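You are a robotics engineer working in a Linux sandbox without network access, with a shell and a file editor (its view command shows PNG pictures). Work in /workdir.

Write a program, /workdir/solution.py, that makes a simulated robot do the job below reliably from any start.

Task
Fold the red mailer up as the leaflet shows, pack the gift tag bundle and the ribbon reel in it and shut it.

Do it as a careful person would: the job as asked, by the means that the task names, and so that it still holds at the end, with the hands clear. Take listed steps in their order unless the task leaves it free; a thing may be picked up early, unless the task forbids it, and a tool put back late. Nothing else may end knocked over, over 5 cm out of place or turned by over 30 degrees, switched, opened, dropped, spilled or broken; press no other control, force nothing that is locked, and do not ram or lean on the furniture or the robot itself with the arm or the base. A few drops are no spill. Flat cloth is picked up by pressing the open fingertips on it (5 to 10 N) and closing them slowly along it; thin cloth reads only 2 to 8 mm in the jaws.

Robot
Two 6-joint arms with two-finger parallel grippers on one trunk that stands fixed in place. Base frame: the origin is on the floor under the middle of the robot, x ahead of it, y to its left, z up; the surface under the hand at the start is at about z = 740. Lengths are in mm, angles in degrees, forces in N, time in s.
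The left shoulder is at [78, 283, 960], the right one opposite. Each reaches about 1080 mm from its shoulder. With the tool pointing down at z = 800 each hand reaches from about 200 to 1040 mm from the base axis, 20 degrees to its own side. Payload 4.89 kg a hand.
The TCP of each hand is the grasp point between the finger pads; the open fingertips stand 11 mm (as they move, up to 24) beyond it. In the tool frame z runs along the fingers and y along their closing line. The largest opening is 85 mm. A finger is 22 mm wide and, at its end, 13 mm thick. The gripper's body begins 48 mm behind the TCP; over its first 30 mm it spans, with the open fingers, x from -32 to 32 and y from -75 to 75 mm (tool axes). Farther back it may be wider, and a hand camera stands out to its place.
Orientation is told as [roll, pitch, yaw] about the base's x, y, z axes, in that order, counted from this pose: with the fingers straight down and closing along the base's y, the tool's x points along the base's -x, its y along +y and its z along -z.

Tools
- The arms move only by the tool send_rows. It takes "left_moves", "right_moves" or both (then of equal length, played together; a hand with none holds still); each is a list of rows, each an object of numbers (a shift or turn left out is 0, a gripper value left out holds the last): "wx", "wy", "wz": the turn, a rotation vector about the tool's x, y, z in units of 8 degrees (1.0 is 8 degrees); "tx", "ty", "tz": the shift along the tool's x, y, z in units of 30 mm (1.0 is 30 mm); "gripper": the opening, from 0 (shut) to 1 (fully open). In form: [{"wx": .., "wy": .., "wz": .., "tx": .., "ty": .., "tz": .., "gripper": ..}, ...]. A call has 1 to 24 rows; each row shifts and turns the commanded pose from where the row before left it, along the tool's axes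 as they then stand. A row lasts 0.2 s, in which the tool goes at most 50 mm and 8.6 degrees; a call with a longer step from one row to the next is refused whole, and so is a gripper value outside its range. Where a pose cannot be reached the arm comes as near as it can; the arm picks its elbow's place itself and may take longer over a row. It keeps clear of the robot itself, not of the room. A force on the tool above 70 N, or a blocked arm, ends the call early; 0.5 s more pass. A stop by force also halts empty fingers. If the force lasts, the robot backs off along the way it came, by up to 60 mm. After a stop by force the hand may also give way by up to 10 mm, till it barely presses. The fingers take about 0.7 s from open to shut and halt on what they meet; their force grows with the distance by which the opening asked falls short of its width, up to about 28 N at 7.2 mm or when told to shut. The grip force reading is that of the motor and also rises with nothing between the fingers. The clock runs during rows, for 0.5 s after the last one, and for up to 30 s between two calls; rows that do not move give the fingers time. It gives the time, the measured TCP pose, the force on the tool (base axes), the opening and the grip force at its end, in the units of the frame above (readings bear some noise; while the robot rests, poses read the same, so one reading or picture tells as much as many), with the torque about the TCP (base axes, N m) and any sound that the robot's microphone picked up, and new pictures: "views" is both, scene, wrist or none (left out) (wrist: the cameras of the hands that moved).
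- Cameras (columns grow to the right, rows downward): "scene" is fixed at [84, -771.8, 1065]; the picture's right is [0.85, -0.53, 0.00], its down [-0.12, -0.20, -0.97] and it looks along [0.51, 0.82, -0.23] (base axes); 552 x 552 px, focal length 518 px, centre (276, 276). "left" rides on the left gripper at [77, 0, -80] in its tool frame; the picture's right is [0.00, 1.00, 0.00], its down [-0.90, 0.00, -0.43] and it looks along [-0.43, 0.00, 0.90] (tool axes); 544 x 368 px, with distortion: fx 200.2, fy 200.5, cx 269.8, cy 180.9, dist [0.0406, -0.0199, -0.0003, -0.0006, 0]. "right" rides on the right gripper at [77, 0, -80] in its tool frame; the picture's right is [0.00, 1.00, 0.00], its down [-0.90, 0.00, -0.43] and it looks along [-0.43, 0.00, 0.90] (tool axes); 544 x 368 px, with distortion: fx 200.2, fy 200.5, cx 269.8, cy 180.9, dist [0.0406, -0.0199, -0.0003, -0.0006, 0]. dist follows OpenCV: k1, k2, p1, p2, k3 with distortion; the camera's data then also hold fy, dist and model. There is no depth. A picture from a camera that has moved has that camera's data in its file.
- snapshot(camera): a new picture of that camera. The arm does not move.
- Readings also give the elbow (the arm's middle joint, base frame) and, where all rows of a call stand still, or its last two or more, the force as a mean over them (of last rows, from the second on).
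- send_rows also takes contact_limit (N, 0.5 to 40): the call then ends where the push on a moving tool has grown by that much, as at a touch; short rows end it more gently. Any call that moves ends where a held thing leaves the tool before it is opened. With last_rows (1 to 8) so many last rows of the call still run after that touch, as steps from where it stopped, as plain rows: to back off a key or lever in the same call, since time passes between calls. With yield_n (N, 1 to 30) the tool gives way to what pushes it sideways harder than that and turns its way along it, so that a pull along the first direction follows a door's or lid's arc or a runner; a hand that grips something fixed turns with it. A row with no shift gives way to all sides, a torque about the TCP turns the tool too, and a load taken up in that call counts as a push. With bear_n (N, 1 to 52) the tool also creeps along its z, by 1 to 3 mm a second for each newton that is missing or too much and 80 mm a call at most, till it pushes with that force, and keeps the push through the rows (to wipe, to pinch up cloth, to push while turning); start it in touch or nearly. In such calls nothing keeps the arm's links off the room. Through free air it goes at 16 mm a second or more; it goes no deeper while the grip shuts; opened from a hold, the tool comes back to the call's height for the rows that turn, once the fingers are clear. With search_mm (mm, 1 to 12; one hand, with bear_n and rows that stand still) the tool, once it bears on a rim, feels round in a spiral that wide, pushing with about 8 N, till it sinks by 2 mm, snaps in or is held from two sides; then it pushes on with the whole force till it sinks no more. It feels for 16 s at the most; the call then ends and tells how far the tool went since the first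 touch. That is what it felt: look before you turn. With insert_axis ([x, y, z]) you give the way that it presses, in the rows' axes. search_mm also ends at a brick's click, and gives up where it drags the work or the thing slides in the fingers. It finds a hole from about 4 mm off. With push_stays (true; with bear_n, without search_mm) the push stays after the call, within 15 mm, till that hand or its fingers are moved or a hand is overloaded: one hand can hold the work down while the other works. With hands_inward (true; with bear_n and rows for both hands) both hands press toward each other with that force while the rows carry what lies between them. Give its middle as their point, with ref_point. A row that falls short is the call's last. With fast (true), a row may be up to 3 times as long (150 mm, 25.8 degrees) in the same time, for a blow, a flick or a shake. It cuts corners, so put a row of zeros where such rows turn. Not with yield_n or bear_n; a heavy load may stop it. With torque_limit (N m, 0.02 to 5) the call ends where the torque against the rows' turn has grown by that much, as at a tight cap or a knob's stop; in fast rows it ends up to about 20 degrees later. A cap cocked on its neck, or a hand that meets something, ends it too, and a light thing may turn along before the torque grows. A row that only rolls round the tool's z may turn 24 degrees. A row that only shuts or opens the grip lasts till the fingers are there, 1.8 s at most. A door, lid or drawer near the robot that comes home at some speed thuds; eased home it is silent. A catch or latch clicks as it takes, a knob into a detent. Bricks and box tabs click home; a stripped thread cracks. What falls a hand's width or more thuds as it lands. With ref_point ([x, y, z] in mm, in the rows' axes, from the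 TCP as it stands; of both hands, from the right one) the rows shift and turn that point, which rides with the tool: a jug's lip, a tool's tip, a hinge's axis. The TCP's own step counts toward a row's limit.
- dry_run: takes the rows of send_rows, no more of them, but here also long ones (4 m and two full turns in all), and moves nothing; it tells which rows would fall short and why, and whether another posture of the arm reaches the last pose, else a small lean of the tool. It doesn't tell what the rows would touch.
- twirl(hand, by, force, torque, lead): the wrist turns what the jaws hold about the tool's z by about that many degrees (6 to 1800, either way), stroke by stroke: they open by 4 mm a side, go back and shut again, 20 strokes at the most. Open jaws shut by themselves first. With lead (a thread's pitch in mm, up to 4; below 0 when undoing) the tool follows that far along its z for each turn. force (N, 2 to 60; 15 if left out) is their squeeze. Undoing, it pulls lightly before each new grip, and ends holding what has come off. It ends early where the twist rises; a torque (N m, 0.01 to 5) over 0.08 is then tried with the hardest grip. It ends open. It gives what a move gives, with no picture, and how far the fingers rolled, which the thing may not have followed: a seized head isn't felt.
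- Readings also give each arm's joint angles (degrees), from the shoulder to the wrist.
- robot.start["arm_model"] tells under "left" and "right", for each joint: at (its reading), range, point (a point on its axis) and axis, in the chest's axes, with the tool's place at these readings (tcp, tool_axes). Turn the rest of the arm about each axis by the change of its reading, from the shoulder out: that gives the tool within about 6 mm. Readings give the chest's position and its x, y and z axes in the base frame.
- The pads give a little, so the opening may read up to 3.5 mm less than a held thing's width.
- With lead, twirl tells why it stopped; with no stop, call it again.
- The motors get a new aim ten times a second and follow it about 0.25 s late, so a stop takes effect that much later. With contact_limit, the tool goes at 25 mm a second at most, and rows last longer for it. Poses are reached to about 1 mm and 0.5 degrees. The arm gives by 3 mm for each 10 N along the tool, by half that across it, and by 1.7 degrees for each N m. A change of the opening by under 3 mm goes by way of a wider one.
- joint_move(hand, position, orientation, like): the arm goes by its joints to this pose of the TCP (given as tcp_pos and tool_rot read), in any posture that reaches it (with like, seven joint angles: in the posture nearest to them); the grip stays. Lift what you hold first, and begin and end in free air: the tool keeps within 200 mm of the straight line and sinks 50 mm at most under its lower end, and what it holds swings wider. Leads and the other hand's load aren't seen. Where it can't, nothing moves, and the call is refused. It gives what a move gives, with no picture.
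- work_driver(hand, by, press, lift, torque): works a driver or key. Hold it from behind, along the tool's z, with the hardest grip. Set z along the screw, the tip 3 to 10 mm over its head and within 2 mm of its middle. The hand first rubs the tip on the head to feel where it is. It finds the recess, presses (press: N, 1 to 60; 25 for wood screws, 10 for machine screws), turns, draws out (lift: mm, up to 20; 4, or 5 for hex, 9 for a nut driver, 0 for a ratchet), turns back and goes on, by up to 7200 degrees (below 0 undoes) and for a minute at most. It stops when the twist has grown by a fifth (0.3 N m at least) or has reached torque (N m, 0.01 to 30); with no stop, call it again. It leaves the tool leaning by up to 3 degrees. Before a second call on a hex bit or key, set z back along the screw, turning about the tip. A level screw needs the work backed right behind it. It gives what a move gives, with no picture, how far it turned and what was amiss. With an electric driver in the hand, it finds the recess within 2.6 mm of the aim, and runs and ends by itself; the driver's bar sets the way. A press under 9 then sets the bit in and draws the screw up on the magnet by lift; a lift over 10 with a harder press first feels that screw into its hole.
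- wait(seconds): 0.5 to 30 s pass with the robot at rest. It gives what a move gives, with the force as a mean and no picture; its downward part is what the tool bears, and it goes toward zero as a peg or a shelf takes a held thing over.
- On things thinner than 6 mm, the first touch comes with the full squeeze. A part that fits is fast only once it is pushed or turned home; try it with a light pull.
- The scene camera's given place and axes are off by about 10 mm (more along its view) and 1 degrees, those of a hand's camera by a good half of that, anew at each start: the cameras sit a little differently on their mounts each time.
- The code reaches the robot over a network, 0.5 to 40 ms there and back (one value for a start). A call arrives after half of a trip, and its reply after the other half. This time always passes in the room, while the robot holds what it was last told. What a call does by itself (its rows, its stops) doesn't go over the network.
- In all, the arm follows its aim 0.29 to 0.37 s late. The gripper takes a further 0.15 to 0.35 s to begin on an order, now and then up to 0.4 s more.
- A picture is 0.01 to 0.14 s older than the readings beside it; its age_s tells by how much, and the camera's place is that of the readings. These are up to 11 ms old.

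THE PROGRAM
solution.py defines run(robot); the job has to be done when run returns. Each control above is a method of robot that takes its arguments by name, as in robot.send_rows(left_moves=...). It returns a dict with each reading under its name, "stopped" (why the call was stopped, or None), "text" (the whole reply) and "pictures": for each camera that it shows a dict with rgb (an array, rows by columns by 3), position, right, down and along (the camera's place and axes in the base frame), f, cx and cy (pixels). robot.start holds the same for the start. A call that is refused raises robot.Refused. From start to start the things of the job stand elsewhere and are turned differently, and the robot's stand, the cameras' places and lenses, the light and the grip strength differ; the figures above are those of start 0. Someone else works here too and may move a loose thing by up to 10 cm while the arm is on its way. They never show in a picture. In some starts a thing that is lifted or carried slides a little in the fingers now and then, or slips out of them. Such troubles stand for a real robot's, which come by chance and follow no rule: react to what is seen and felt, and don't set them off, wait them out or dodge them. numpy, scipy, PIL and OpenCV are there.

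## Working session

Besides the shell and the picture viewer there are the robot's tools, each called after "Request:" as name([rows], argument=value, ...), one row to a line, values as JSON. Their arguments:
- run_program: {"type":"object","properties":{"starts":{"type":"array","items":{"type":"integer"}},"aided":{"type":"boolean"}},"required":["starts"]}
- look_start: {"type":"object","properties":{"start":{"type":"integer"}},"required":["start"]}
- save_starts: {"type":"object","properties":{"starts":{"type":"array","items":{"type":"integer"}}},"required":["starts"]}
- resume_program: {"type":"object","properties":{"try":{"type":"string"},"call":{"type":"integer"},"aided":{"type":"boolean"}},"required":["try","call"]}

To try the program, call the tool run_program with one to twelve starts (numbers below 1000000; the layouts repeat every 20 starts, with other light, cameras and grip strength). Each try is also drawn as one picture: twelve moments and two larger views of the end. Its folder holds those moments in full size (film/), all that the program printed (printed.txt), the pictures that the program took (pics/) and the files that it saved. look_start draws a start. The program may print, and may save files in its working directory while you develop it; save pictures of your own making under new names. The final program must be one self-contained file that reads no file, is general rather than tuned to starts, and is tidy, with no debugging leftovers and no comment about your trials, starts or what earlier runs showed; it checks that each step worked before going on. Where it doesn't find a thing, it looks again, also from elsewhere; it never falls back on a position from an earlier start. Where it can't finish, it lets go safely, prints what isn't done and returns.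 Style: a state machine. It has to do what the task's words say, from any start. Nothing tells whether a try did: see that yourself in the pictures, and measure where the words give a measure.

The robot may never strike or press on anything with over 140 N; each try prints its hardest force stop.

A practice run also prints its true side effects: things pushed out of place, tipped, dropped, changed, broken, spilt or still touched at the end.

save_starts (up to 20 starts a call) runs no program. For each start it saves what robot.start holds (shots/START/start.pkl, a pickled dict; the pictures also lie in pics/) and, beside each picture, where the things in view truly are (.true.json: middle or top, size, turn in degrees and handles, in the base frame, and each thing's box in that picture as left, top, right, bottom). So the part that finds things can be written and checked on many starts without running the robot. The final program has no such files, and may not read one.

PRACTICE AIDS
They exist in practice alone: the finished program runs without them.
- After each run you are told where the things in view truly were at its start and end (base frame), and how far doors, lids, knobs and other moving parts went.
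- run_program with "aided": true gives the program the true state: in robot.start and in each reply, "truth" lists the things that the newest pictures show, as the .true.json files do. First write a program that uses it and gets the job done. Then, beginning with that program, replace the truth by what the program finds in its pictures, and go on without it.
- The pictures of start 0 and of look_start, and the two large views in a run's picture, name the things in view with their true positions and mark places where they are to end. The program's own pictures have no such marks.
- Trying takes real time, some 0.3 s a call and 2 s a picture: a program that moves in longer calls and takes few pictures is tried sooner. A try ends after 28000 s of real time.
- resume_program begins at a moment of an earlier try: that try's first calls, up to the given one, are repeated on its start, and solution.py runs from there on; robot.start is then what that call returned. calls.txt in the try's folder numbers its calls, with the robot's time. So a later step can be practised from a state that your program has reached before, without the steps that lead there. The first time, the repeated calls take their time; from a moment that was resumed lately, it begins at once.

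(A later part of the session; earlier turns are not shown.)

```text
truly, at the start (base frame, mm): red mailer middle [680.0, 227.0, 742.0], turned -99.0 degrees; gift tag bundle middle [520.0, 401.0, 748.0], turned 109.0 degrees; red mailer inside top [684.0, 227.0, 743.0], turned -99.0 degrees; ribbon reel middle [642.0, -355.0, 749.0], turned 62.0 degrees; red mailer left front ear middle [618.0, 338.0, 742.0], turned to -0.0 degrees (shut 90.0, open 0.0); red mailer left wall top middle [701.0, 366.0, 742.0], turned to -0.0 degrees (shut 90.0, open 0.0); red mailer left inner wall middle [706.0, 396.0, 742.0], turned to -0.0 degrees (shut 90.0, open 0.0); red mailer left outer wall middle [697.0, 335.0, 742.0], turned to -0.0 degrees (shut 90.0, open 0.0); red mailer front wall middle [602.0, 239.0, 741.0], turned to 0.0 degrees (shut 90.0, open 0.0); red mailer left back ear middle [772.0, 315.0, 743.0], turned to 0.0 degrees (shut 90.0, open 0.0); red mailer right inner wall middle [654.0, 59.0, 742.0], turned to -0.0 degrees (shut 90.0, open 0.0); red mailer right front ear middle [588.0, 140.0, 741.0], turned to 0.1 degrees (shut 90.0, open 0.0); red mailer back wall middle [759.0, 215.0, 742.0], turned to 0.1 degrees (shut 90.0, open 0.0); red mailer right wall top middle [659.0, 89.0, 742.0], turned to -0.0 degrees (shut 90.0, open 0.0); red mailer right outer wall middle [663.0, 119.0, 742.0], turned to -0.0 degrees (shut 90.0, open 0.0); red mailer left lid wing middle [851.0, 296.0, 743.0], turned to -0.0 degrees (shut 90.0, open 0.0)
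truly, at the end (base frame, mm): red mailer right wall top middle [584.0, -74.0, 798.0], turned to 87.0 degrees (shut 90.0, open 0.0); red mailer left wall top middle [585.0, 83.0, 798.0], turned to 86.5 degrees (shut 90.0, open 0.0); red mailer right lid wing middle [583.0, -68.0, 775.0], turned to 90.5 degrees (shut 90.0, open 0.0); red mailer right outer wall middle [584.0, -77.0, 770.0], turned to 89.5 degrees (shut 90.0, open 0.0); red mailer right inner wall middle [584.0, -72.0, 770.0], turned to 92.2 degrees (shut 90.0, open 0.0); red mailer lid middle [584.0, 4.0, 796.0], turned to 90.8 degrees (shut 90.0, open 0.0); red mailer left lid wing middle [585.0, 76.0, 775.0], turned to 92.7 degrees (shut 90.0, open 0.0); red mailer left outer wall middle [585.0, 85.0, 770.0], turned to 89.5 degrees (shut 90.0, open 0.0); red mailer left inner wall middle [585.0, 80.0, 771.0], turned to 92.7 degrees (shut 90.0, open 0.0); red mailer left front ear middle [555.0, 83.0, 769.0], turned to 89.5 degrees (shut 90.0, open 0.0); red mailer back wall middle [635.0, 4.0, 770.0], turned to 91.3 degrees (shut 90.0, open 0.0); red mailer tuck flap middle [535.0, 5.0, 769.0], turned to 88.7 degrees (shut 90.0, open 0.0); red mailer front wall middle [532.0, 5.0, 769.0], turned to 85.9 degrees (shut 90.0, open 0.0); mailer leaflet middle [986.0, 38.0, 873.0], turned -101.0 degrees
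truly, parts that move: red mailer left front ear turns from 90 (shut) to 0 (open) degrees: -0 at the start, -13.2 to 158.6 on the way, 89.5 at the end; red mailer left wall top turns from 90 (shut) to 0 (open) degrees: -0 at the start, -1.1 to 88.2 on the way, 86.5 at the end; red mailer left inner wall turns from 90 (shut) to 0 (open) degrees: -0 at the start, -0 to 155.8 on the way, 92.7 at the end; red mailer left outer wall turns from 90 (shut) to 0 (open) degrees: -0 at the start, -3 to 90.5 on the way, 89.5 at the end; red mailer front wall turns from 90 (shut) to 0 (open) degrees: 0 at the start, -0.1 to 147.4 on the way, 85.9 at the end; red mailer left back ear turns from 90 (shut) to 0 (open) degrees: 0 at the start, -13.6 to 143.7 on the way, 89.5 at the end; red mailer right inner wall turns from 90 (shut) to 0 (open) degrees: -0 at the start, -0 to 155.8 on the way, 92.2 at the end; red mailer right front ear turns from 90 (shut) to 0 (open) degrees: 0.1 at the start, -13.2 to 158.6 on the way, 89.4 at the end
The mailer is packed and shut.

start 145: the program ran to its end; ended at 414 s after 199 calls; force stops 0; side effects: none; picture: runs/066_start145/film.png
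truly, at the start (base frame, mm): red mailer middle [516.0, -96.0, 741.0], turned -88.0 degrees; gift tag bundle middle [454.0, 215.0, 748.0], turned -24.0 degrees; red mailer inside top [520.0, -96.0, 742.0], turned -88.0 degrees; ribbon reel middle [391.0, -355.0, 749.0], turned 78.0 degrees; red mailer left inner wall middle [509.0, 74.0, 741.0], turned to 0.3 degrees (shut 90.0, open 0.0); red mailer left wall top middle [510.0, 44.0, 741.0], turned to 0.2 degrees (shut 90.0, open 0.0); red mailer left outer wall middle [511.0, 13.0, 741.0], turned to -0.6 degrees (shut 90.0, open 0.0); red mailer left back ear middle [589.0, 7.0, 742.0], turned to -0.0 degrees (shut 90.0, open 0.0); red mailer right lid wing middle [678.0, -183.0, 742.0], turned to -0.0 degrees (shut 90.0, open 0.0); red mailer right inner wall middle [523.0, -267.0, 741.0], turned to 0.0 degrees (shut 90.0, open 0.0); red mailer right back ear middle [598.0, -194.0, 741.0], turned to 0.4 degrees (shut 90.0, open 0.0); mailer leaflet middle [849.0, -128.0, 873.0], turned -82.0 degrees; red mailer left front ear middle [434.0, 1.0, 742.0], turned to -0.0 degrees (shut 90.0, open 0.0); red mailer right wall top middle [521.0, -236.0, 741.0], turned to 0.0 degrees (shut 90.0, open 0.0); red mailer left lid wing middle [671.0, 4.0, 742.0], turned to -0.0 degrees (shut 90.0, open 0.0); red mailer right outer wall middle [520.0, -206.0, 741.0], turned to 0.3 degrees (shut 90.0, open 0.0)
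truly, at the end (base frame, mm): red mailer middle [552.0, -117.0, 741.0], turned -77.0 degrees; gift tag bundle middle [454.0, 215.0, 748.0], turned -24.0 degrees; red mailer inside top [556.0, -117.0, 742.0], turned -77.0 degrees; ribbon reel middle [436.0, -399.0, 749.0], turned -156.0 degrees; red mailer front wall middle [501.0, -130.0, 769.0], turned to 86.7 degrees (shut 90.0, open 0.0); red mailer right front ear middle [521.0, -228.0, 768.0], turned to -8.6 degrees (shut 90.0, open 0.0); red mailer left back ear middle [605.0, -2.0, 741.0], turned to 0.1 degrees (shut 90.0, open 0.0); red mailer left front ear middle [475.0, -33.0, 768.0], turned to -8.6 degrees (shut 90.0, open 0.0); red mailer back wall middle [630.0, -99.0, 741.0], turned to 0.0 degrees (shut 90.0, open 0.0); red mailer left outer wall middle [527.0, -11.0, 741.0], turned to 0.1 degrees (shut 90.0, open 0.0); red mailer left lid wing middle [686.0, 10.0, 742.0], turned to -0.0 degrees (shut 90.0, open 0.0); red mailer left wall top middle [520.0, 19.0, 741.0], turned to 0.0 degrees (shut 90.0, open 0.0); red mailer lid middle [706.0, -81.0, 742.0], turned to 1.4 degrees (shut 90.0, open 0.0); red mailer left inner wall middle [513.0, 48.0, 741.0], turned to 0.1 degrees (shut 90.0, open 0.0); red mailer right outer wall middle [577.0, -224.0, 741.0], turned to 0.0 degrees (shut 90.0, open 0.0); red mailer right wall top middle [584.0, -254.0, 741.0], turned to 0.0 degrees (shut 90.0, open 0.0)
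truly, parts that move: red mailer left inner wall turns from 90 (shut) to 0 (open) degrees: 0.3 at the start, 0.1 to 0.3 on the way, 0.1 at the end; red mailer left wall top turns from 90 (shut) to 0 (open) degrees: 0.2 at the start, 0 to 0.2 on the way, 0 at the end; red mailer left outer wall turns from 90 (shut) to 0 (open) degrees: -0.6 at the start, -0.7 to 0.1 on the way, 0.1 at the end; red mailer left back ear turns from 90 (shut) to 0 (open) degrees: -0 at the start, -0 to 0.1 on the way, 0.1 at the end; red mailer right lid wing turns from 90 (shut) to 0 (open) degrees: -0 at the start, -0 to 0.2 on the way, 0.1 at the end; red mailer right inner wall turns from 90 (shut) to 0 (open) degrees: 0 at the start, 0 to 0.1 on the way, 0 at the end; red mailer right back ear turns from 90 (shut) to 0 (open) degrees: 0.4 at the start, 0.3 to 0.6 on the way, 0.4 at the end; red mailer left front ear turns from 90 (shut) to 0 (open) degrees: -0 at the start, -25.8 to -0 on the way, -8.6 at the end
free_mailer: the mailer has been moved
free_mailer: the arm was stopped: left hand out of reach, approached as far as the arm can: row 1 (row 1: the arm can't take that pose from this postu
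Not done: free_mailer and the steps after it.

start 165: the program ran to its end; ended at 1082 s after 488 calls; force stops 0; side effects: none; picture: runs/066_start165/film.png
truly, at the start (base frame, mm): red mailer middle [514.0, -97.0, 741.0], turned -88.0 degrees; gift tag bundle middle [454.0, 215.0, 748.0], turned -24.0 degrees; red mailer inside top [518.0, -97.0, 742.0], turned -88.0 degrees; ribbon reel middle [391.0, -355.0, 749.0], turned 78.0 degrees; red mailer left inner wall middle [507.0, 73.0, 741.0], turned to 0.3 degrees (shut 90.0, open 0.0); red mailer left wall top middle [508.0, 43.0, 741.0], turned to 0.2 degrees (shut 90.0, open 0.0); red mailer left outer wall middle [510.0, 13.0, 742.0], turned to -0.7 degrees (shut 90.0, open 0.0); red mailer left back ear middle [588.0, 7.0, 742.0], turned to -0.0 degrees (shut 90.0, open 0.0); red mailer right inner wall middle [521.0, -267.0, 741.0], turned to 0.0 degrees (shut 90.0, open 0.0); red mailer left front ear middle [432.0, 0.0, 742.0], turned to -0.0 degrees (shut 90.0, open 0.0); red mailer left lid wing middle [669.0, 3.0, 742.0], turned to -0.0 degrees (shut 90.0, open 0.0); red mailer right wall top middle [520.0, -237.0, 741.0], turned to 0.0 degrees (shut 90.0, open 0.0); red mailer right outer wall middle [519.0, -206.0, 741.0], turned to 0.3 degrees (shut 90.0, open 0.0); red mailer right front ear middle [441.0, -201.0, 741.0], turned to 0.4 degrees (shut 90.0, open 0.0); red mailer back wall middle [594.0, -93.0, 741.0], turned to -0.0 degrees (shut 90.0, open 0.0); red mailer right back ear middle [596.0, -194.0, 741.0], turned to 0.4 degrees (shut 90.0, open 0.0)
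truly, at the end (base frame, mm): red mailer right wall top middle [430.0, -80.0, 798.0], turned to 86.1 degrees (shut 90.0, open 0.0); red mailer left wall top middle [429.0, 78.0, 798.0], turned to 86.5 degrees (shut 90.0, open 0.0); red mailer right lid wing middle [430.0, -71.0, 775.0], turned to 95.7 degrees (shut 90.0, open 0.0); red mailer right outer wall middle [430.0, -82.0, 770.0], turned to 89.5 degrees (shut 90.0, open 0.0); red mailer right inner wall middle [430.0, -77.0, 771.0], turned to 93.2 degrees (shut 90.0, open 0.0); red mailer right front ear middle [399.0, -80.0, 769.0], turned to 89.4 degrees (shut 90.0, open 0.0); red mailer lid middle [430.0, -1.0, 796.0], turned to 91.0 degrees (shut 90.0, open 0.0); red mailer left lid wing middle [429.0, 70.0, 775.0], turned to 94.2 degrees (shut 90.0, open 0.0); red mailer left outer wall middle [429.0, 80.0, 770.0], turned to 89.5 degrees (shut 90.0, open 0.0); red mailer left inner wall middle [429.0, 75.0, 771.0], turned to 92.8 degrees (shut 90.0, open 0.0); red mailer tuck flap middle [380.0, -1.0, 769.0], turned to 88.5 degrees (shut 90.0, open 0.0); red mailer front wall middle [377.0, -1.0, 769.0], turned to 85.7 degrees (shut 90.0, open 0.0); red mailer left front ear middle [398.0, 78.0, 769.0], turned to 89.6 degrees (shut 90.0, open 0.0); red mailer back wall middle [480.0, -1.0, 770.0], turned to 91.3 degrees (shut 90.0, open 0.0); mailer leaflet middle [860.0, -104.0, 873.0], turned -77.0 degrees
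truly, parts that move: red mailer left inner wall turns from 90 (shut) to 0 (open) degrees: 0.3 at the start, 0.2 to 156.1 on the way, 92.8 at the end; red mailer left wall top turns from 90 (shut) to 0 (open) degrees: 0.2 at the start, -1.1 to 88.3 on the way, 86.5 at the end; red mailer left outer wall turns from 90 (shut) to 0 (open) degrees: -0.7 at the start, -1.3 to 90.5 on the way, 89.5 at the end; red mailer left back ear turns from 90 (shut) to 0 (open) degrees: -0 at the start, -11.3 to 143.2 on the way, 89.5 at the end; red mailer right inner wall turns from 90 (shut) to 0 (open) degrees: 0 at the start, 0 to 156 on the way, 93.2 at the end; red mailer left front ear turns from 90 (shut) to 0 (open) degrees: -0 at the start, -13.6 to 157 on the way, 89.6 at the end; red mailer left lid wing turns from 90 (shut) to 0 (open) degrees: -0 at the start, -0 to 160.1 on the way, 94.2 at the end; red mailer right wall top turns from 90 (shut) to 0 (open) degrees: 0 at the start, 0 to 88.8 on the way, 86.1 at the end
roll_side left: the card's edge was not felt
roll_side left: the card's edge was not felt
The mailer is packed and shut.

start 150: the program ran to its end; ended at 833 s after 355 calls; force stops 0; side effects: none; picture: runs/066_start150/film.png
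truly, at the start (base frame, mm): red mailer middle [512.0, -78.0, 741.0], turned -152.0 degrees; gift tag bundle middle [577.0, 169.0, 748.0], turned -123.0 degrees; red mailer inside top [513.0, -82.0, 742.0], turned -152.0 degrees; ribbon reel middle [383.0, -291.0, 749.0], turned 25.0 degrees; red mailer tuck flap middle [622.0, -283.0, 741.0], turned to -0.0 degrees (shut 90.0, open 0.0); red mailer right lid wing middle [505.0, -263.0, 741.0], turned to 0.0 degrees (shut 90.0, open 0.0); red mailer lid middle [587.0, -217.0, 741.0], turned to -0.0 degrees (shut 90.0, open 0.0); red mailer right back ear middle [460.0, -195.0, 741.0], turned to 0.0 degrees (shut 90.0, open 0.0); red mailer back wall middle [549.0, -148.0, 741.0], turned to -0.0 degrees (shut 90.0, open 0.0); red mailer left lid wing middle [669.0, -174.0, 741.0], turned to 0.0 degrees (shut 90.0, open 0.0); red mailer left front ear middle [563.0, 38.0, 741.0], turned to -0.0 degrees (shut 90.0, open 0.0); red mailer left back ear middle [637.0, -99.0, 741.0], turned to 0.0 degrees (shut 90.0, open 0.0); red mailer right outer wall middle [415.0, -130.0, 741.0], turned to -0.0 degrees (shut 90.0, open 0.0); red mailer right wall top middle [388.0, -145.0, 741.0], turned to -0.0 degrees (shut 90.0, open 0.0); red mailer front wall middle [474.0, -9.0, 741.0], turned to 0.0 degrees (shut 90.0, open 0.0); red mailer left outer wall middle [608.0, -26.0, 741.0], turned to -0.0 degrees (shut 90.0, open 0.0)
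truly, at the end (base frame, mm): red mailer right wall top middle [434.0, -72.0, 798.0], turned to 85.7 degrees (shut 90.0, open 0.0); red mailer left wall top middle [436.0, 85.0, 798.0], turned to 86.5 degrees (shut 90.0, open 0.0); red mailer right lid wing middle [434.0, -64.0, 775.0], turned to 94.6 degrees (shut 90.0, open 0.0); red mailer right outer wall middle [434.0, -74.0, 770.0], turned to 89.5 degrees (shut 90.0, open 0.0); red mailer right inner wall middle [434.0, -69.0, 771.0], turned to 93.5 degrees (shut 90.0, open 0.0); red mailer lid middle [435.0, 7.0, 796.0], turned to 91.0 degrees (shut 90.0, open 0.0); red mailer left lid wing middle [435.0, 78.0, 775.0], turned to 94.1 degrees (shut 90.0, open 0.0); red mailer left outer wall middle [436.0, 88.0, 770.0], turned to 89.5 degrees (shut 90.0, open 0.0); red mailer left inner wall middle [436.0, 83.0, 771.0], turned to 92.7 degrees (shut 90.0, open 0.0); red mailer left front ear middle [405.0, 85.0, 769.0], turned to 89.7 degrees (shut 90.0, open 0.0); red mailer back wall middle [485.0, 6.0, 770.0], turned to 91.3 degrees (shut 90.0, open 0.0); red mailer tuck flap middle [385.0, 7.0, 768.0], turned to 88.5 degrees (shut 90.0, open 0.0); red mailer front wall middle [382.0, 7.0, 769.0], turned to 85.7 degrees (shut 90.0, open 0.0); mailer leaflet middle [863.0, -80.0, 873.0], turned -88.0 degrees
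truly, parts that move: red mailer tuck flap turns from 90 (shut) to 0 (open) degrees: -0 at the start, -0 to 99.3 on the way, 88.5 at the end; red mailer right lid wing turns from 90 (shut) to 0 (open) degrees: 0 at the start, 0 to 160.8 on the way, 94.6 at the end; red mailer lid turns from 90 (shut) to 0 (open) degrees: -0 at the start, -29 to 91 on the way, 91 at the end; red mailer right back ear turns from 90 (shut) to 0 (open) degrees: 0 at the start, -14.7 to 150.1 on the way, 89.5 at the end; red mailer back wall turns from 90 (shut) to 0 (open) degrees: -0 at the start, -0.1 to 106.7 on the way, 91.3 at the end; red mailer left lid wing turns from 90 (shut) to 0 (open) degrees: 0 at the start, 0 to 160.3 on the way, 94.1 at the end; red mailer left front ear turns from 90 (shut) to 0 (open) degrees: -0 at the start, -13.1 to 158.3 on the way, 89.7 at the end; red mailer left back ear turns from 90 (shut) to 0 (open) degrees: 0 at the start, -14.7 to 152.1 on the way, 89.5 at the end
The mailer is packed and shut.
```

```bash
cd /workdir && ./S2 066 2>&1 | head -100 && ls && ls my
```

```text
--- runs/066_start132 #353 818s repeats: 
!! The mailer is packed and shut.
TRUE flap=88 RW=94 lid=91 RI=92 RFE=89 RT=87 LW=94 RO=90 RBE=90 back=91 LBE=90 front=86 LO=90 LT=86 LI=93 LFE=90
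--- runs/066_start133 #354 864s repeats: 
!! The mailer is packed and shut.
TRUE flap=88 RW=96 lid=91 LFE=90 front=86 RBE=90 LO=90 back=91 RT=86 RO=90 RI=93 RFE=89 LBE=90 LW=96 LT=86 LI=93
--- runs/066_start134 #342 813s repeats: 
!! The mailer is packed and shut.
TRUE LW=95 LBE=90 LI=93 LT=86 LO=90 RFE=89 lid=91 back=91 flap=88 RI=93 RT=86 RO=90 front=86 LFE=90 RBE=90 RW=94
--- runs/066_start135 #387 880s repeats: 
!! The mailer is packed and shut.
TRUE LBE=90 LW=94 LI=94 LT=86 LO=90 back=92 lid=91 LFE=90 flap=88 front=86 RI=93 RFE=89 RT=86 RO=90 RBE=90 RW=91
--- runs/066_start136 #353 834s repeats: 
!! The mailer is packed and shut.
TRUE RI=93 RFE=89 RT=87 LBE=90 LI=93 LW=95 LT=87 RO=90 LO=90 back=92 front=86 LFE=90 RBE=90 lid=91 RW=94 flap=88
--- runs/066_start137 #375 865s repeats: 
!! The mailer is packed and shut.
TRUE LI=93 LT=86 LBE=90 LO=90 LW=95 LFE=90 RI=94 RT=86 RO=90 RFE=89 back=92 lid=91 front=86 RBE=90 RW=95 flap=88
--- runs/066_start138 #342 794s repeats: 
!! The mailer is packed and shut.
TRUE RW=95 RBE=90 lid=91 back=91 flap=88 RO=90 RT=85 RI=94 LW=93 LBE=90 RFE=89 front=85 LFE=90 LO=90 LT=86 LI=93
--- runs/066_start139 #418 947s repeats: clear_away reel,place,recover,roll_side right,
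#20 30s travel<carry R(-250,197,34.6)o42 F(-1.1,0.8,0.2) STOP:stopped in row 8 (right hand): the held thing left the tool; the commanded pose is now t
!! clear_away reel: the arm was stopped: stopped in row 8 (right hand): the held thing left the tool; the commanded pose is now the measured one
#183 443s grip<click_tab L(-37,-59,33.2)o35 [left hand out of reach, approached as far as the arm can: row 1 (row 1: the arm can't take that pose from
!! roll_side right: the arm was stopped: left hand out of reach, approached as far as the arm can: row 1 (row 1: the arm can't take that pose from thi
!! The mailer is packed and shut.
TRUE LW=94 LBE=90 lid=91 LI=93 RFE=89 LT=86 LO=90 flap=88 back=91 front=86 LFE=90 RO=90 RT=86 RI=94 RW=94 RBE=90
--- runs/066_start140 #398 930s repeats: 
!! The mailer is packed and shut.
TRUE LFE=90 LT=86 LI=93 LO=90 front=86 LBE=90 RI=92 RFE=89 back=92 RT=87 RO=90 LW=93 RBE=90 RW=90 lid=91 flap=89
--- runs/066_start145 #199 414s repeats: fold_front,free_mailer,recover,
!! free_mailer: the mailer has been moved
#82 168s grip<let_go L(-9,-81,19.1)o35 F(0.4,2.6,2.0) [left hand out of reach, approached as far as the arm can: row 1 (row 1: the arm can't take that
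!! free_mailer: the arm was stopped: left hand out of reach, approached as far as the arm can: row 1 (row 1: the arm can't take that pose from this po
!! Not done: free_mailer and the steps after it.
TRUE LFE=-9 front=87 RFE=-9 lid=1 flap=4
--- runs/066_start150 #355 833s repeats: 
!! The mailer is packed and shut.
TRUE flap=88 RW=95 lid=91 RBE=90 back=91 LW=94 LFE=90 LBE=90 RO=90 RT=86 front=86 LO=90 RI=94 RFE=89 LT=86 LI=93
--- runs/066_start165 #488 1082s repeats: place,recover,roll_side left,roll_side right,
#258 578s pry<raise_panel L(-209,-28,-0.1)o0 F(-1.7,0.0,-0.0)
!! roll_side left: the card's edge was not felt
#283 622s pry<raise_panel L(-209,-29,-0.3)o0 F(-2.3,0.5,-0.3)
!! roll_side left: the card's edge was not felt
!! The mailer is packed and shut.
TRUE LI=93 LT=86 LO=90 LBE=90 RI=93 LFE=90 LW=94 RT=86 RO=90 RFE=89 back=92 RBE=90 front=86 RW=96 lid=91 flap=88
L
S
S2
b.py
my
pics
runs
shots
solution.py
src
start0
a.png
b.png
bundle.pkl
bundle.py
c.png
cam.py
check.py
dev.py
e1.py
e2.py
e3.py
e4.py
e5.py
ed.py
final_065.py
inside.py
layouts.py
lib.py
list_truth.py
mean.png
mock.py
mod.py
mont.py
scenes0.png
scenes1.png
src_057
src_061
src_065
src_v1
t1.py
t10.py
t2.py
t3.py
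t30.py
t31.py
t32.py
t33.py
t34.py
t4.py
t5.py
t6.py
t7.py
t8.py
t9.py
x.py
x1.py
x2.py
```

```bash
cd /workdir && wc -l src/* && cat src/a_geom.py src/c_rig.py
```

```text
  133 src/a_geom.py
  386 src/b_vision.py
  175 src/c_rig.py
  897 src/d_job.py
 1591 total
"""Folds the red mailer, packs the ribbon reel and the gift tag bundle in it, and shuts it.

A model of the card blank is fitted to the hand cameras' pictures, which gives the mailer's pose and the angle of each
crease. From these, `Job.next_state` picks the next step. A step that goes wrong leads to the state "recover", which
lets go and looks again. Lengths are in mm, angles in degrees and forces in N.
"""
import re
from collections import Counter, namedtuple
from functools import partial

import cv2
import numpy as np
from scipy.ndimage import map_coordinates
from scipy.spatial.transform import Rotation

HANDS = ("left", "right")
SIDE = {"left": -1, "right": 1}
OTHER = {"left": "right", "right": "left"}
TABLE_Z = 740.0
FACING = -90  # the mailer's yaw with its front wall toward the robot


class Trouble(Exception):
    """A step did not work."""


def vec(*values):
    return np.array(values, float)


def sin(degrees):
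    return np.sin(np.radians(degrees))


def cos(degrees):
    return np.cos(np.radians(degrees))


def wrap(degrees):
    return (degrees + 180) % 360 - 180


def turn(axis, degrees):
    axis = np.eye(3)["xyz".index(axis)] if isinstance(axis, str) else vec(*axis)
    return cv2.Rodrigues(axis / np.linalg.norm(axis) * np.radians(degrees))[0]


# ------------------------------------------------------------------------------------------------ the mailer
# Mailer frame: origin on the table under the middle of the base, X to the right, Y toward the lid, Z up.
CARD = 1.6
WALL_Y, LID_Y, FLAP_Y = 50.9, 108.3, 207.8
SIDE_X, TOP_X, INNER_X, EDGE_X = 80.9, 137.9, 142.7, 198.3
EAR_X, WING_X, WING_EDGE_X = 78.5, 72.5, 121.4


def panel_table():
    """name -> (parent, point on the crease, crease axis, outline in the flat blank)"""
    def symmetric(half):
        return half + [(-x, y) for x, y in reversed(half) if x]

    ear = [(EAR_X, 52.7), (120.8, 52.7), (125.4, 57.7), (125.4, 90.6), (100.5, 105), (EAR_X, 106.6)]
    wing = [(WING_X, 110.5), (81, 112), (89, 115.3), (97, 121), (105, 129), (113.5, 140), (WING_EDGE_X, 152.4),
            (WING_EDGE_X, 185.8), (WING_X, 203.3)]
    front = [(0, -97.5), (7.4, -100.6), (10.5, -108.2), (EAR_X, -108.2), (EAR_X, -WALL_Y)]
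    flap = [(68.3, FLAP_Y), (68.3, 237.3), (66.2, 247.3), (57.5, 256.5), (46.8, 259.2)]
    table = {
        "base": (None, None, None, symmetric([(SIDE_X, -WALL_Y), (SIDE_X, WALL_Y)])),
        "front": ("base", (0, -WALL_Y), (-1, 0), symmetric(front)),
        "back": ("base", (0, WALL_Y), (1, 0), symmetric([(EAR_X, WALL_Y), (EAR_X, LID_Y)])),
        "lid": ("back", (0, LID_Y), (1, 0), symmetric([(WING_X, LID_Y), (WING_X, FLAP_Y)])),
        "flap": ("lid", (0, FLAP_Y), (1, 0), symmetric(flap)),
    }
    for hand, s in SIDE.items():
        for name, parent, outline in (
                ("front ear", "front", [(x, -y) for x, y in ear]),
                ("back ear", "back", ear),
                ("outer", "base", [(SIDE_X, -52.2), (TOP_X, -52.2), (TOP_X, 52.2), (SIDE_X, 52.2)]),
                ("top", f"{hand} outer", [(TOP_X, -48.8), (INNER_X, -48.8), (INNER_X, 48.8), (TOP_X, 48.8)]),
                ("inner", f"{hand} top", [(INNER_X, -48.7), (EDGE_X, -45.8), (EDGE_X, 45.8), (INNER_X, 48.7)]),
                ("wing", "lid", wing)):
            table[f"{hand} {name}"] = (parent, (s * outline[0][0], 0), (0, -s), [(s * x, y) for x, y in outline])
    return table


PANELS = panel_table()


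class Mailer:
    """Where the mailer is (x, y, z, yaw) and how far each of its creases is folded, in degrees."""

    def __init__(self, x, y, z, yaw):
        self.state = {"x": x, "y": y, "z": z, "yaw": yaw, **{name: 0.0 for name in PANELS if name != "base"}}

    def __getitem__(self, key):
        return self.state[key]

    def but(self, changes):
        other = Mailer(0, 0, 0, 0)
        other.state = {**self.state, **changes}
        return other

    @property
    def origin(self):
        return vec(self["x"], self["y"], self["z"])

    @property
    def axes(self):
        return turn("z", self["yaw"])

    def to_world(self, points):
        return np.asarray(points, float) @ self.axes.T + self.origin

    def to_local(self, points):
        return (np.asarray(points, float) - self.origin) @ self.axes

    def frames(self):
        """name -> (R, t), which take a point of the flat blank to where it now is in the base frame."""
        frames = {"base": (self.axes, self.origin)}
        for name, (parent, point, axis, _) in PANELS.items():
            if parent:
                R, t = frames[parent]
                fold, pivot = turn((*axis, 0), self[name]), vec(*point, CARD / 2)
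                frames[name] = (R @ fold, t + R @ (pivot - fold @ pivot))
        return frames

    def outlines(self):
        return {name: np.array([(x, y, CARD / 2) for x, y in PANELS[name][3]]) @ R.T + t
                for name, (R, t) in self.frames().items()}


def bench(x, y):
    """A frame on the table with the axes of a mailer that faces the robot."""
    return Mailer(x, y, TABLE_Z, FACING)


# ------------------------------------------------------------------------------------------------ moving
Pose = namedtuple("Pose", "position axes opening")
DOWN = np.diag([-1.0, 1, -1])
WIDEST = 85.0
GIVE = vec(0.15, 0.15, 0.3)  # mm for each newton, along the tool's axes
PAD_X, PAD_Y = 11.0, 6.5  # half the width of a pad, and its thickness


def tip_length(opening):
    """How far the fingertips stand beyond the TCP."""
    return float(np.interp(opening, [0, 20, 42.5, 60, 75, 85], [24.3, 24.3, 22.5, 19.3, 15, 11]))


def hand_pose(frame, point, camera=-90, lean=0, toward=0, opening=0, offset=(0, 0)):
    """The pose with the fingertips at `point` of `frame`.

    The hand's camera stands out along the heading `camera`; then the hand leans by `lean` to the heading `toward`.
    `offset` (tool x, y) picks a point of the tips' plane other than its middle."""
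    axes = frame.axes @ turn((-sin(toward), cos(toward), 0), lean) @ turn("z", camera + 180) @ DOWN
    return Pose(frame.to_world(point) - axes @ vec(*offset, tip_length(opening)), axes, opening)


def clasp(mailer, panel, point, origin, camera, opening=0):
    """The pose with the fingers astride `panel` and, once shut, their tips at its `point`.

    They come from the heading `origin`, and the camera is to the left (1) or right (-1) of that heading.
    Point and heading are those of the flat blank."""
    R, t = mailer.frames()[panel]
    x, z = camera * vec(-sin(origin), cos(origin), 0), -vec(cos(origin), sin(origin), 0)
    axes = R @ np.array([x, np.cross(z, x), z]).T
    return Pose(R @ vec(*point, CARD / 2) + t - axes[:, 2] * tip_length(0), axes, opening)


def backed(pose, distance, opening=None):
    return shifted(pose, -distance * pose.axes[:, 2], opening)


def shifted(pose, shift, opening=None):
    return Pose(pose.position + shift, pose.axes, pose.opening if opening is None else opening)


def raised(pose, height, opening=None):
    return shifted(pose, vec(0, 0, height), opening)


def tip_of(pose):
    return pose.position + pose.axes[:, 2] * tip_length(pose.opening)


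class Arms:
    """Both arms. Turns paths of poses into the rows that the robot takes, and keeps track of what was ordered."""

    def __init__(self, robot):
        self.robot, self.reading = robot, robot.start
        self.aim, self.sounds = {}, ""
        self.pressing = {}  # hand -> the force with which it keeps pressing down
        self.laden = None  # the hand that carries an item
        for hand in HANDS:
            self.aim[hand] = self.pose(hand)._replace(opening=min(WIDEST, max(0.0, self.opening(hand))))

    def opening(self, hand):
        return self.reading[f"{hand}_opening"]

    def force(self, hand):
        return vec(*self.reading.get(f"{hand}_mean force", self.reading[f"{hand}_force"]))

    def pose(self, hand):
        axes = Rotation.from_euler("xyz", self.reading[f"{hand}_tool_rot"], degrees=True).as_matrix() @ DOWN
        return Pose(vec(*self.reading[f"{hand}_tcp_pos"]), axes, self.opening(hand))

    def tip(self, hand):
        return tip_of(self.pose(hand))

    def sync(self, hand):
        """Takes the order that the hand follows from where it is and how far its load bends it."""
        position, axes, _ = self.pose(hand)
        force = self.force(hand)
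        if np.linalg.norm(force) > 3:
            position = position - axes @ (GIVE * (force @ axes))
        self.aim[hand] = Pose(position, axes, self.aim[hand].opening)

    def plan(self, paths, step, spin):
        """The hands' poses row by row, beginning with their present ones."""
        paths = {hand: [path] if isinstance(path, Pose) else list(path) for hand, path in paths.items()}
        poses = {hand: [self.aim[hand]] for hand in paths}
        for i in range(max(map(len, paths.values()))):
            legs = {hand: (poses[hand][-1], path[min(i, len(path) - 1)]) for hand, path in paths.items()}
            turns = {hand: Rotation.from_matrix(a.axes.T @ b.axes).as_rotvec() for hand, (a, b) in legs.items()}
            count = max(max(np.linalg.norm(b.position - a.position) / step,
                            np.degrees(np.linalg.norm(turns[hand])) / spin, 1) for hand, (a, b) in legs.items())
            for share in np.linspace(0, 1, int(np.ceil(count - 1e-6)) + 1)[1:]:
                for hand, (a, b) in legs.items():
                    poses[hand].append(Pose(a.position + share * (b.position - a.position),
                                            a.axes @ cv2.Rodrigues(share * turns[hand])[0], b.opening))
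        return poses

    def move(self, paths, step=45, spin=8, hold=0, **options):
        """Leads each hand of `paths` (hand -> poses) through its poses; returns why it was stopped, if it was."""
        poses = {hand: path + path[-1:] * hold for hand, path in self.plan(paths, step, spin).items()}
        total = len(next(iter(poses.values()))) - 1
        for first in range(0, total, 24):
            parts = {hand: path[first:first + 25] for hand, path in poses.items()}
            rows = {f"{hand}_moves": list(map(self.row, part, part[1:])) for hand, part in parts.items()}
            self.reading = self.robot.send_rows(**rows, **options)
            stopped = self.reading["stopped"] or "".join(re.findall(r".*out of reach.*", self.reading["text"]))
            self.sounds += " ".join(re.findall(r"heard: .*", self.reading["text"]))
            row = re.search(r"row (\d+)", stopped or "")
            done = min(first + (int(row[1]) if row else 24), total)
            for hand, path in poses.items():
                self.aim[hand] = path[done]
                if stopped or "bear_n" in options:
                    self.sync(hand)
            if stopped and "left the tool" in stopped and not self.laden:
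                for hand in self.pressing.keys() - poses.keys():
                    self.press_again(hand)
                return self.move({hand: path[done:] for hand, path in poses.items()}, step, spin, **options)
            if stopped:
                return stopped
        return None

    @staticmethod
    def row(a, b):
        shift = (b.position - a.position) @ a.axes / 30
        spin = Rotation.from_matrix(a.axes.T @ b.axes).as_rotvec(degrees=True) / 8
        row = {key: round(float(value), 6) for key, value in zip(("tx", "ty", "tz", "wx", "wy", "wz"), (*shift, *spin))}
        if b.opening != a.opening:
            row["gripper"] = float(np.clip(b.opening / WIDEST, 0, 1))
        return row

    def go(self, paths, **options):
        """A move that nothing should stop."""
        stopped = self.move(paths, **options)
        if stopped:
            raise Trouble(f"the arm was stopped: {stopped}")

    def settle(self, hand):
        """Makes up for what the hand's measured pose lacks of the ordered one."""
        goal = self.aim[hand]
        self.sync(hand)
        self.go({hand: goal}, hold=2)

    def feel(self, hand, shift, limit=2.5, step=1.2):
        """Creeps by `shift` and tells whether the hand touched something on the way."""
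        return bool(self.move({hand: shifted(self.aim[hand], shift)}, step=step, contact_limit=limit))

    def press(self, hand, force):
        """Presses straight down with `force` and keeps doing so."""
        axis = [float(a) for a in vec(0, 0, -1) @ self.aim[hand].axes]
        self.pressing[hand] = force
        self.go({hand: self.aim[hand]}, hold=5, bear_n=force, push_stays=True, insert_axis=axis)

    def press_again(self, hand):
        """Takes up a push that has lapsed."""
        height = self.tip(hand)[2]
        self.press(hand, self.pressing[hand])
        if self.tip(hand)[2] < height - 15:
            raise Trouble("the fingers have slipped off what they held down")

    def ease_off(self, hand):
        """Ends the push of `press`."""
        if self.pressing.pop(hand, None):
            self.sync(hand)
            self.move({hand: raised(self.pose(hand), 12, self.aim[hand].opening)}, step=8, hold=2)
            self.sync(hand)

    def grip(self, hand, opening):
        self.go({hand: self.aim[hand]._replace(opening=opening)})

    def wait(self, seconds):
        self.reading = self.robot.wait(seconds=seconds)

    def picture(self, hand):
        return self.robot.snapshot(camera=hand)["pictures"][hand]
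```

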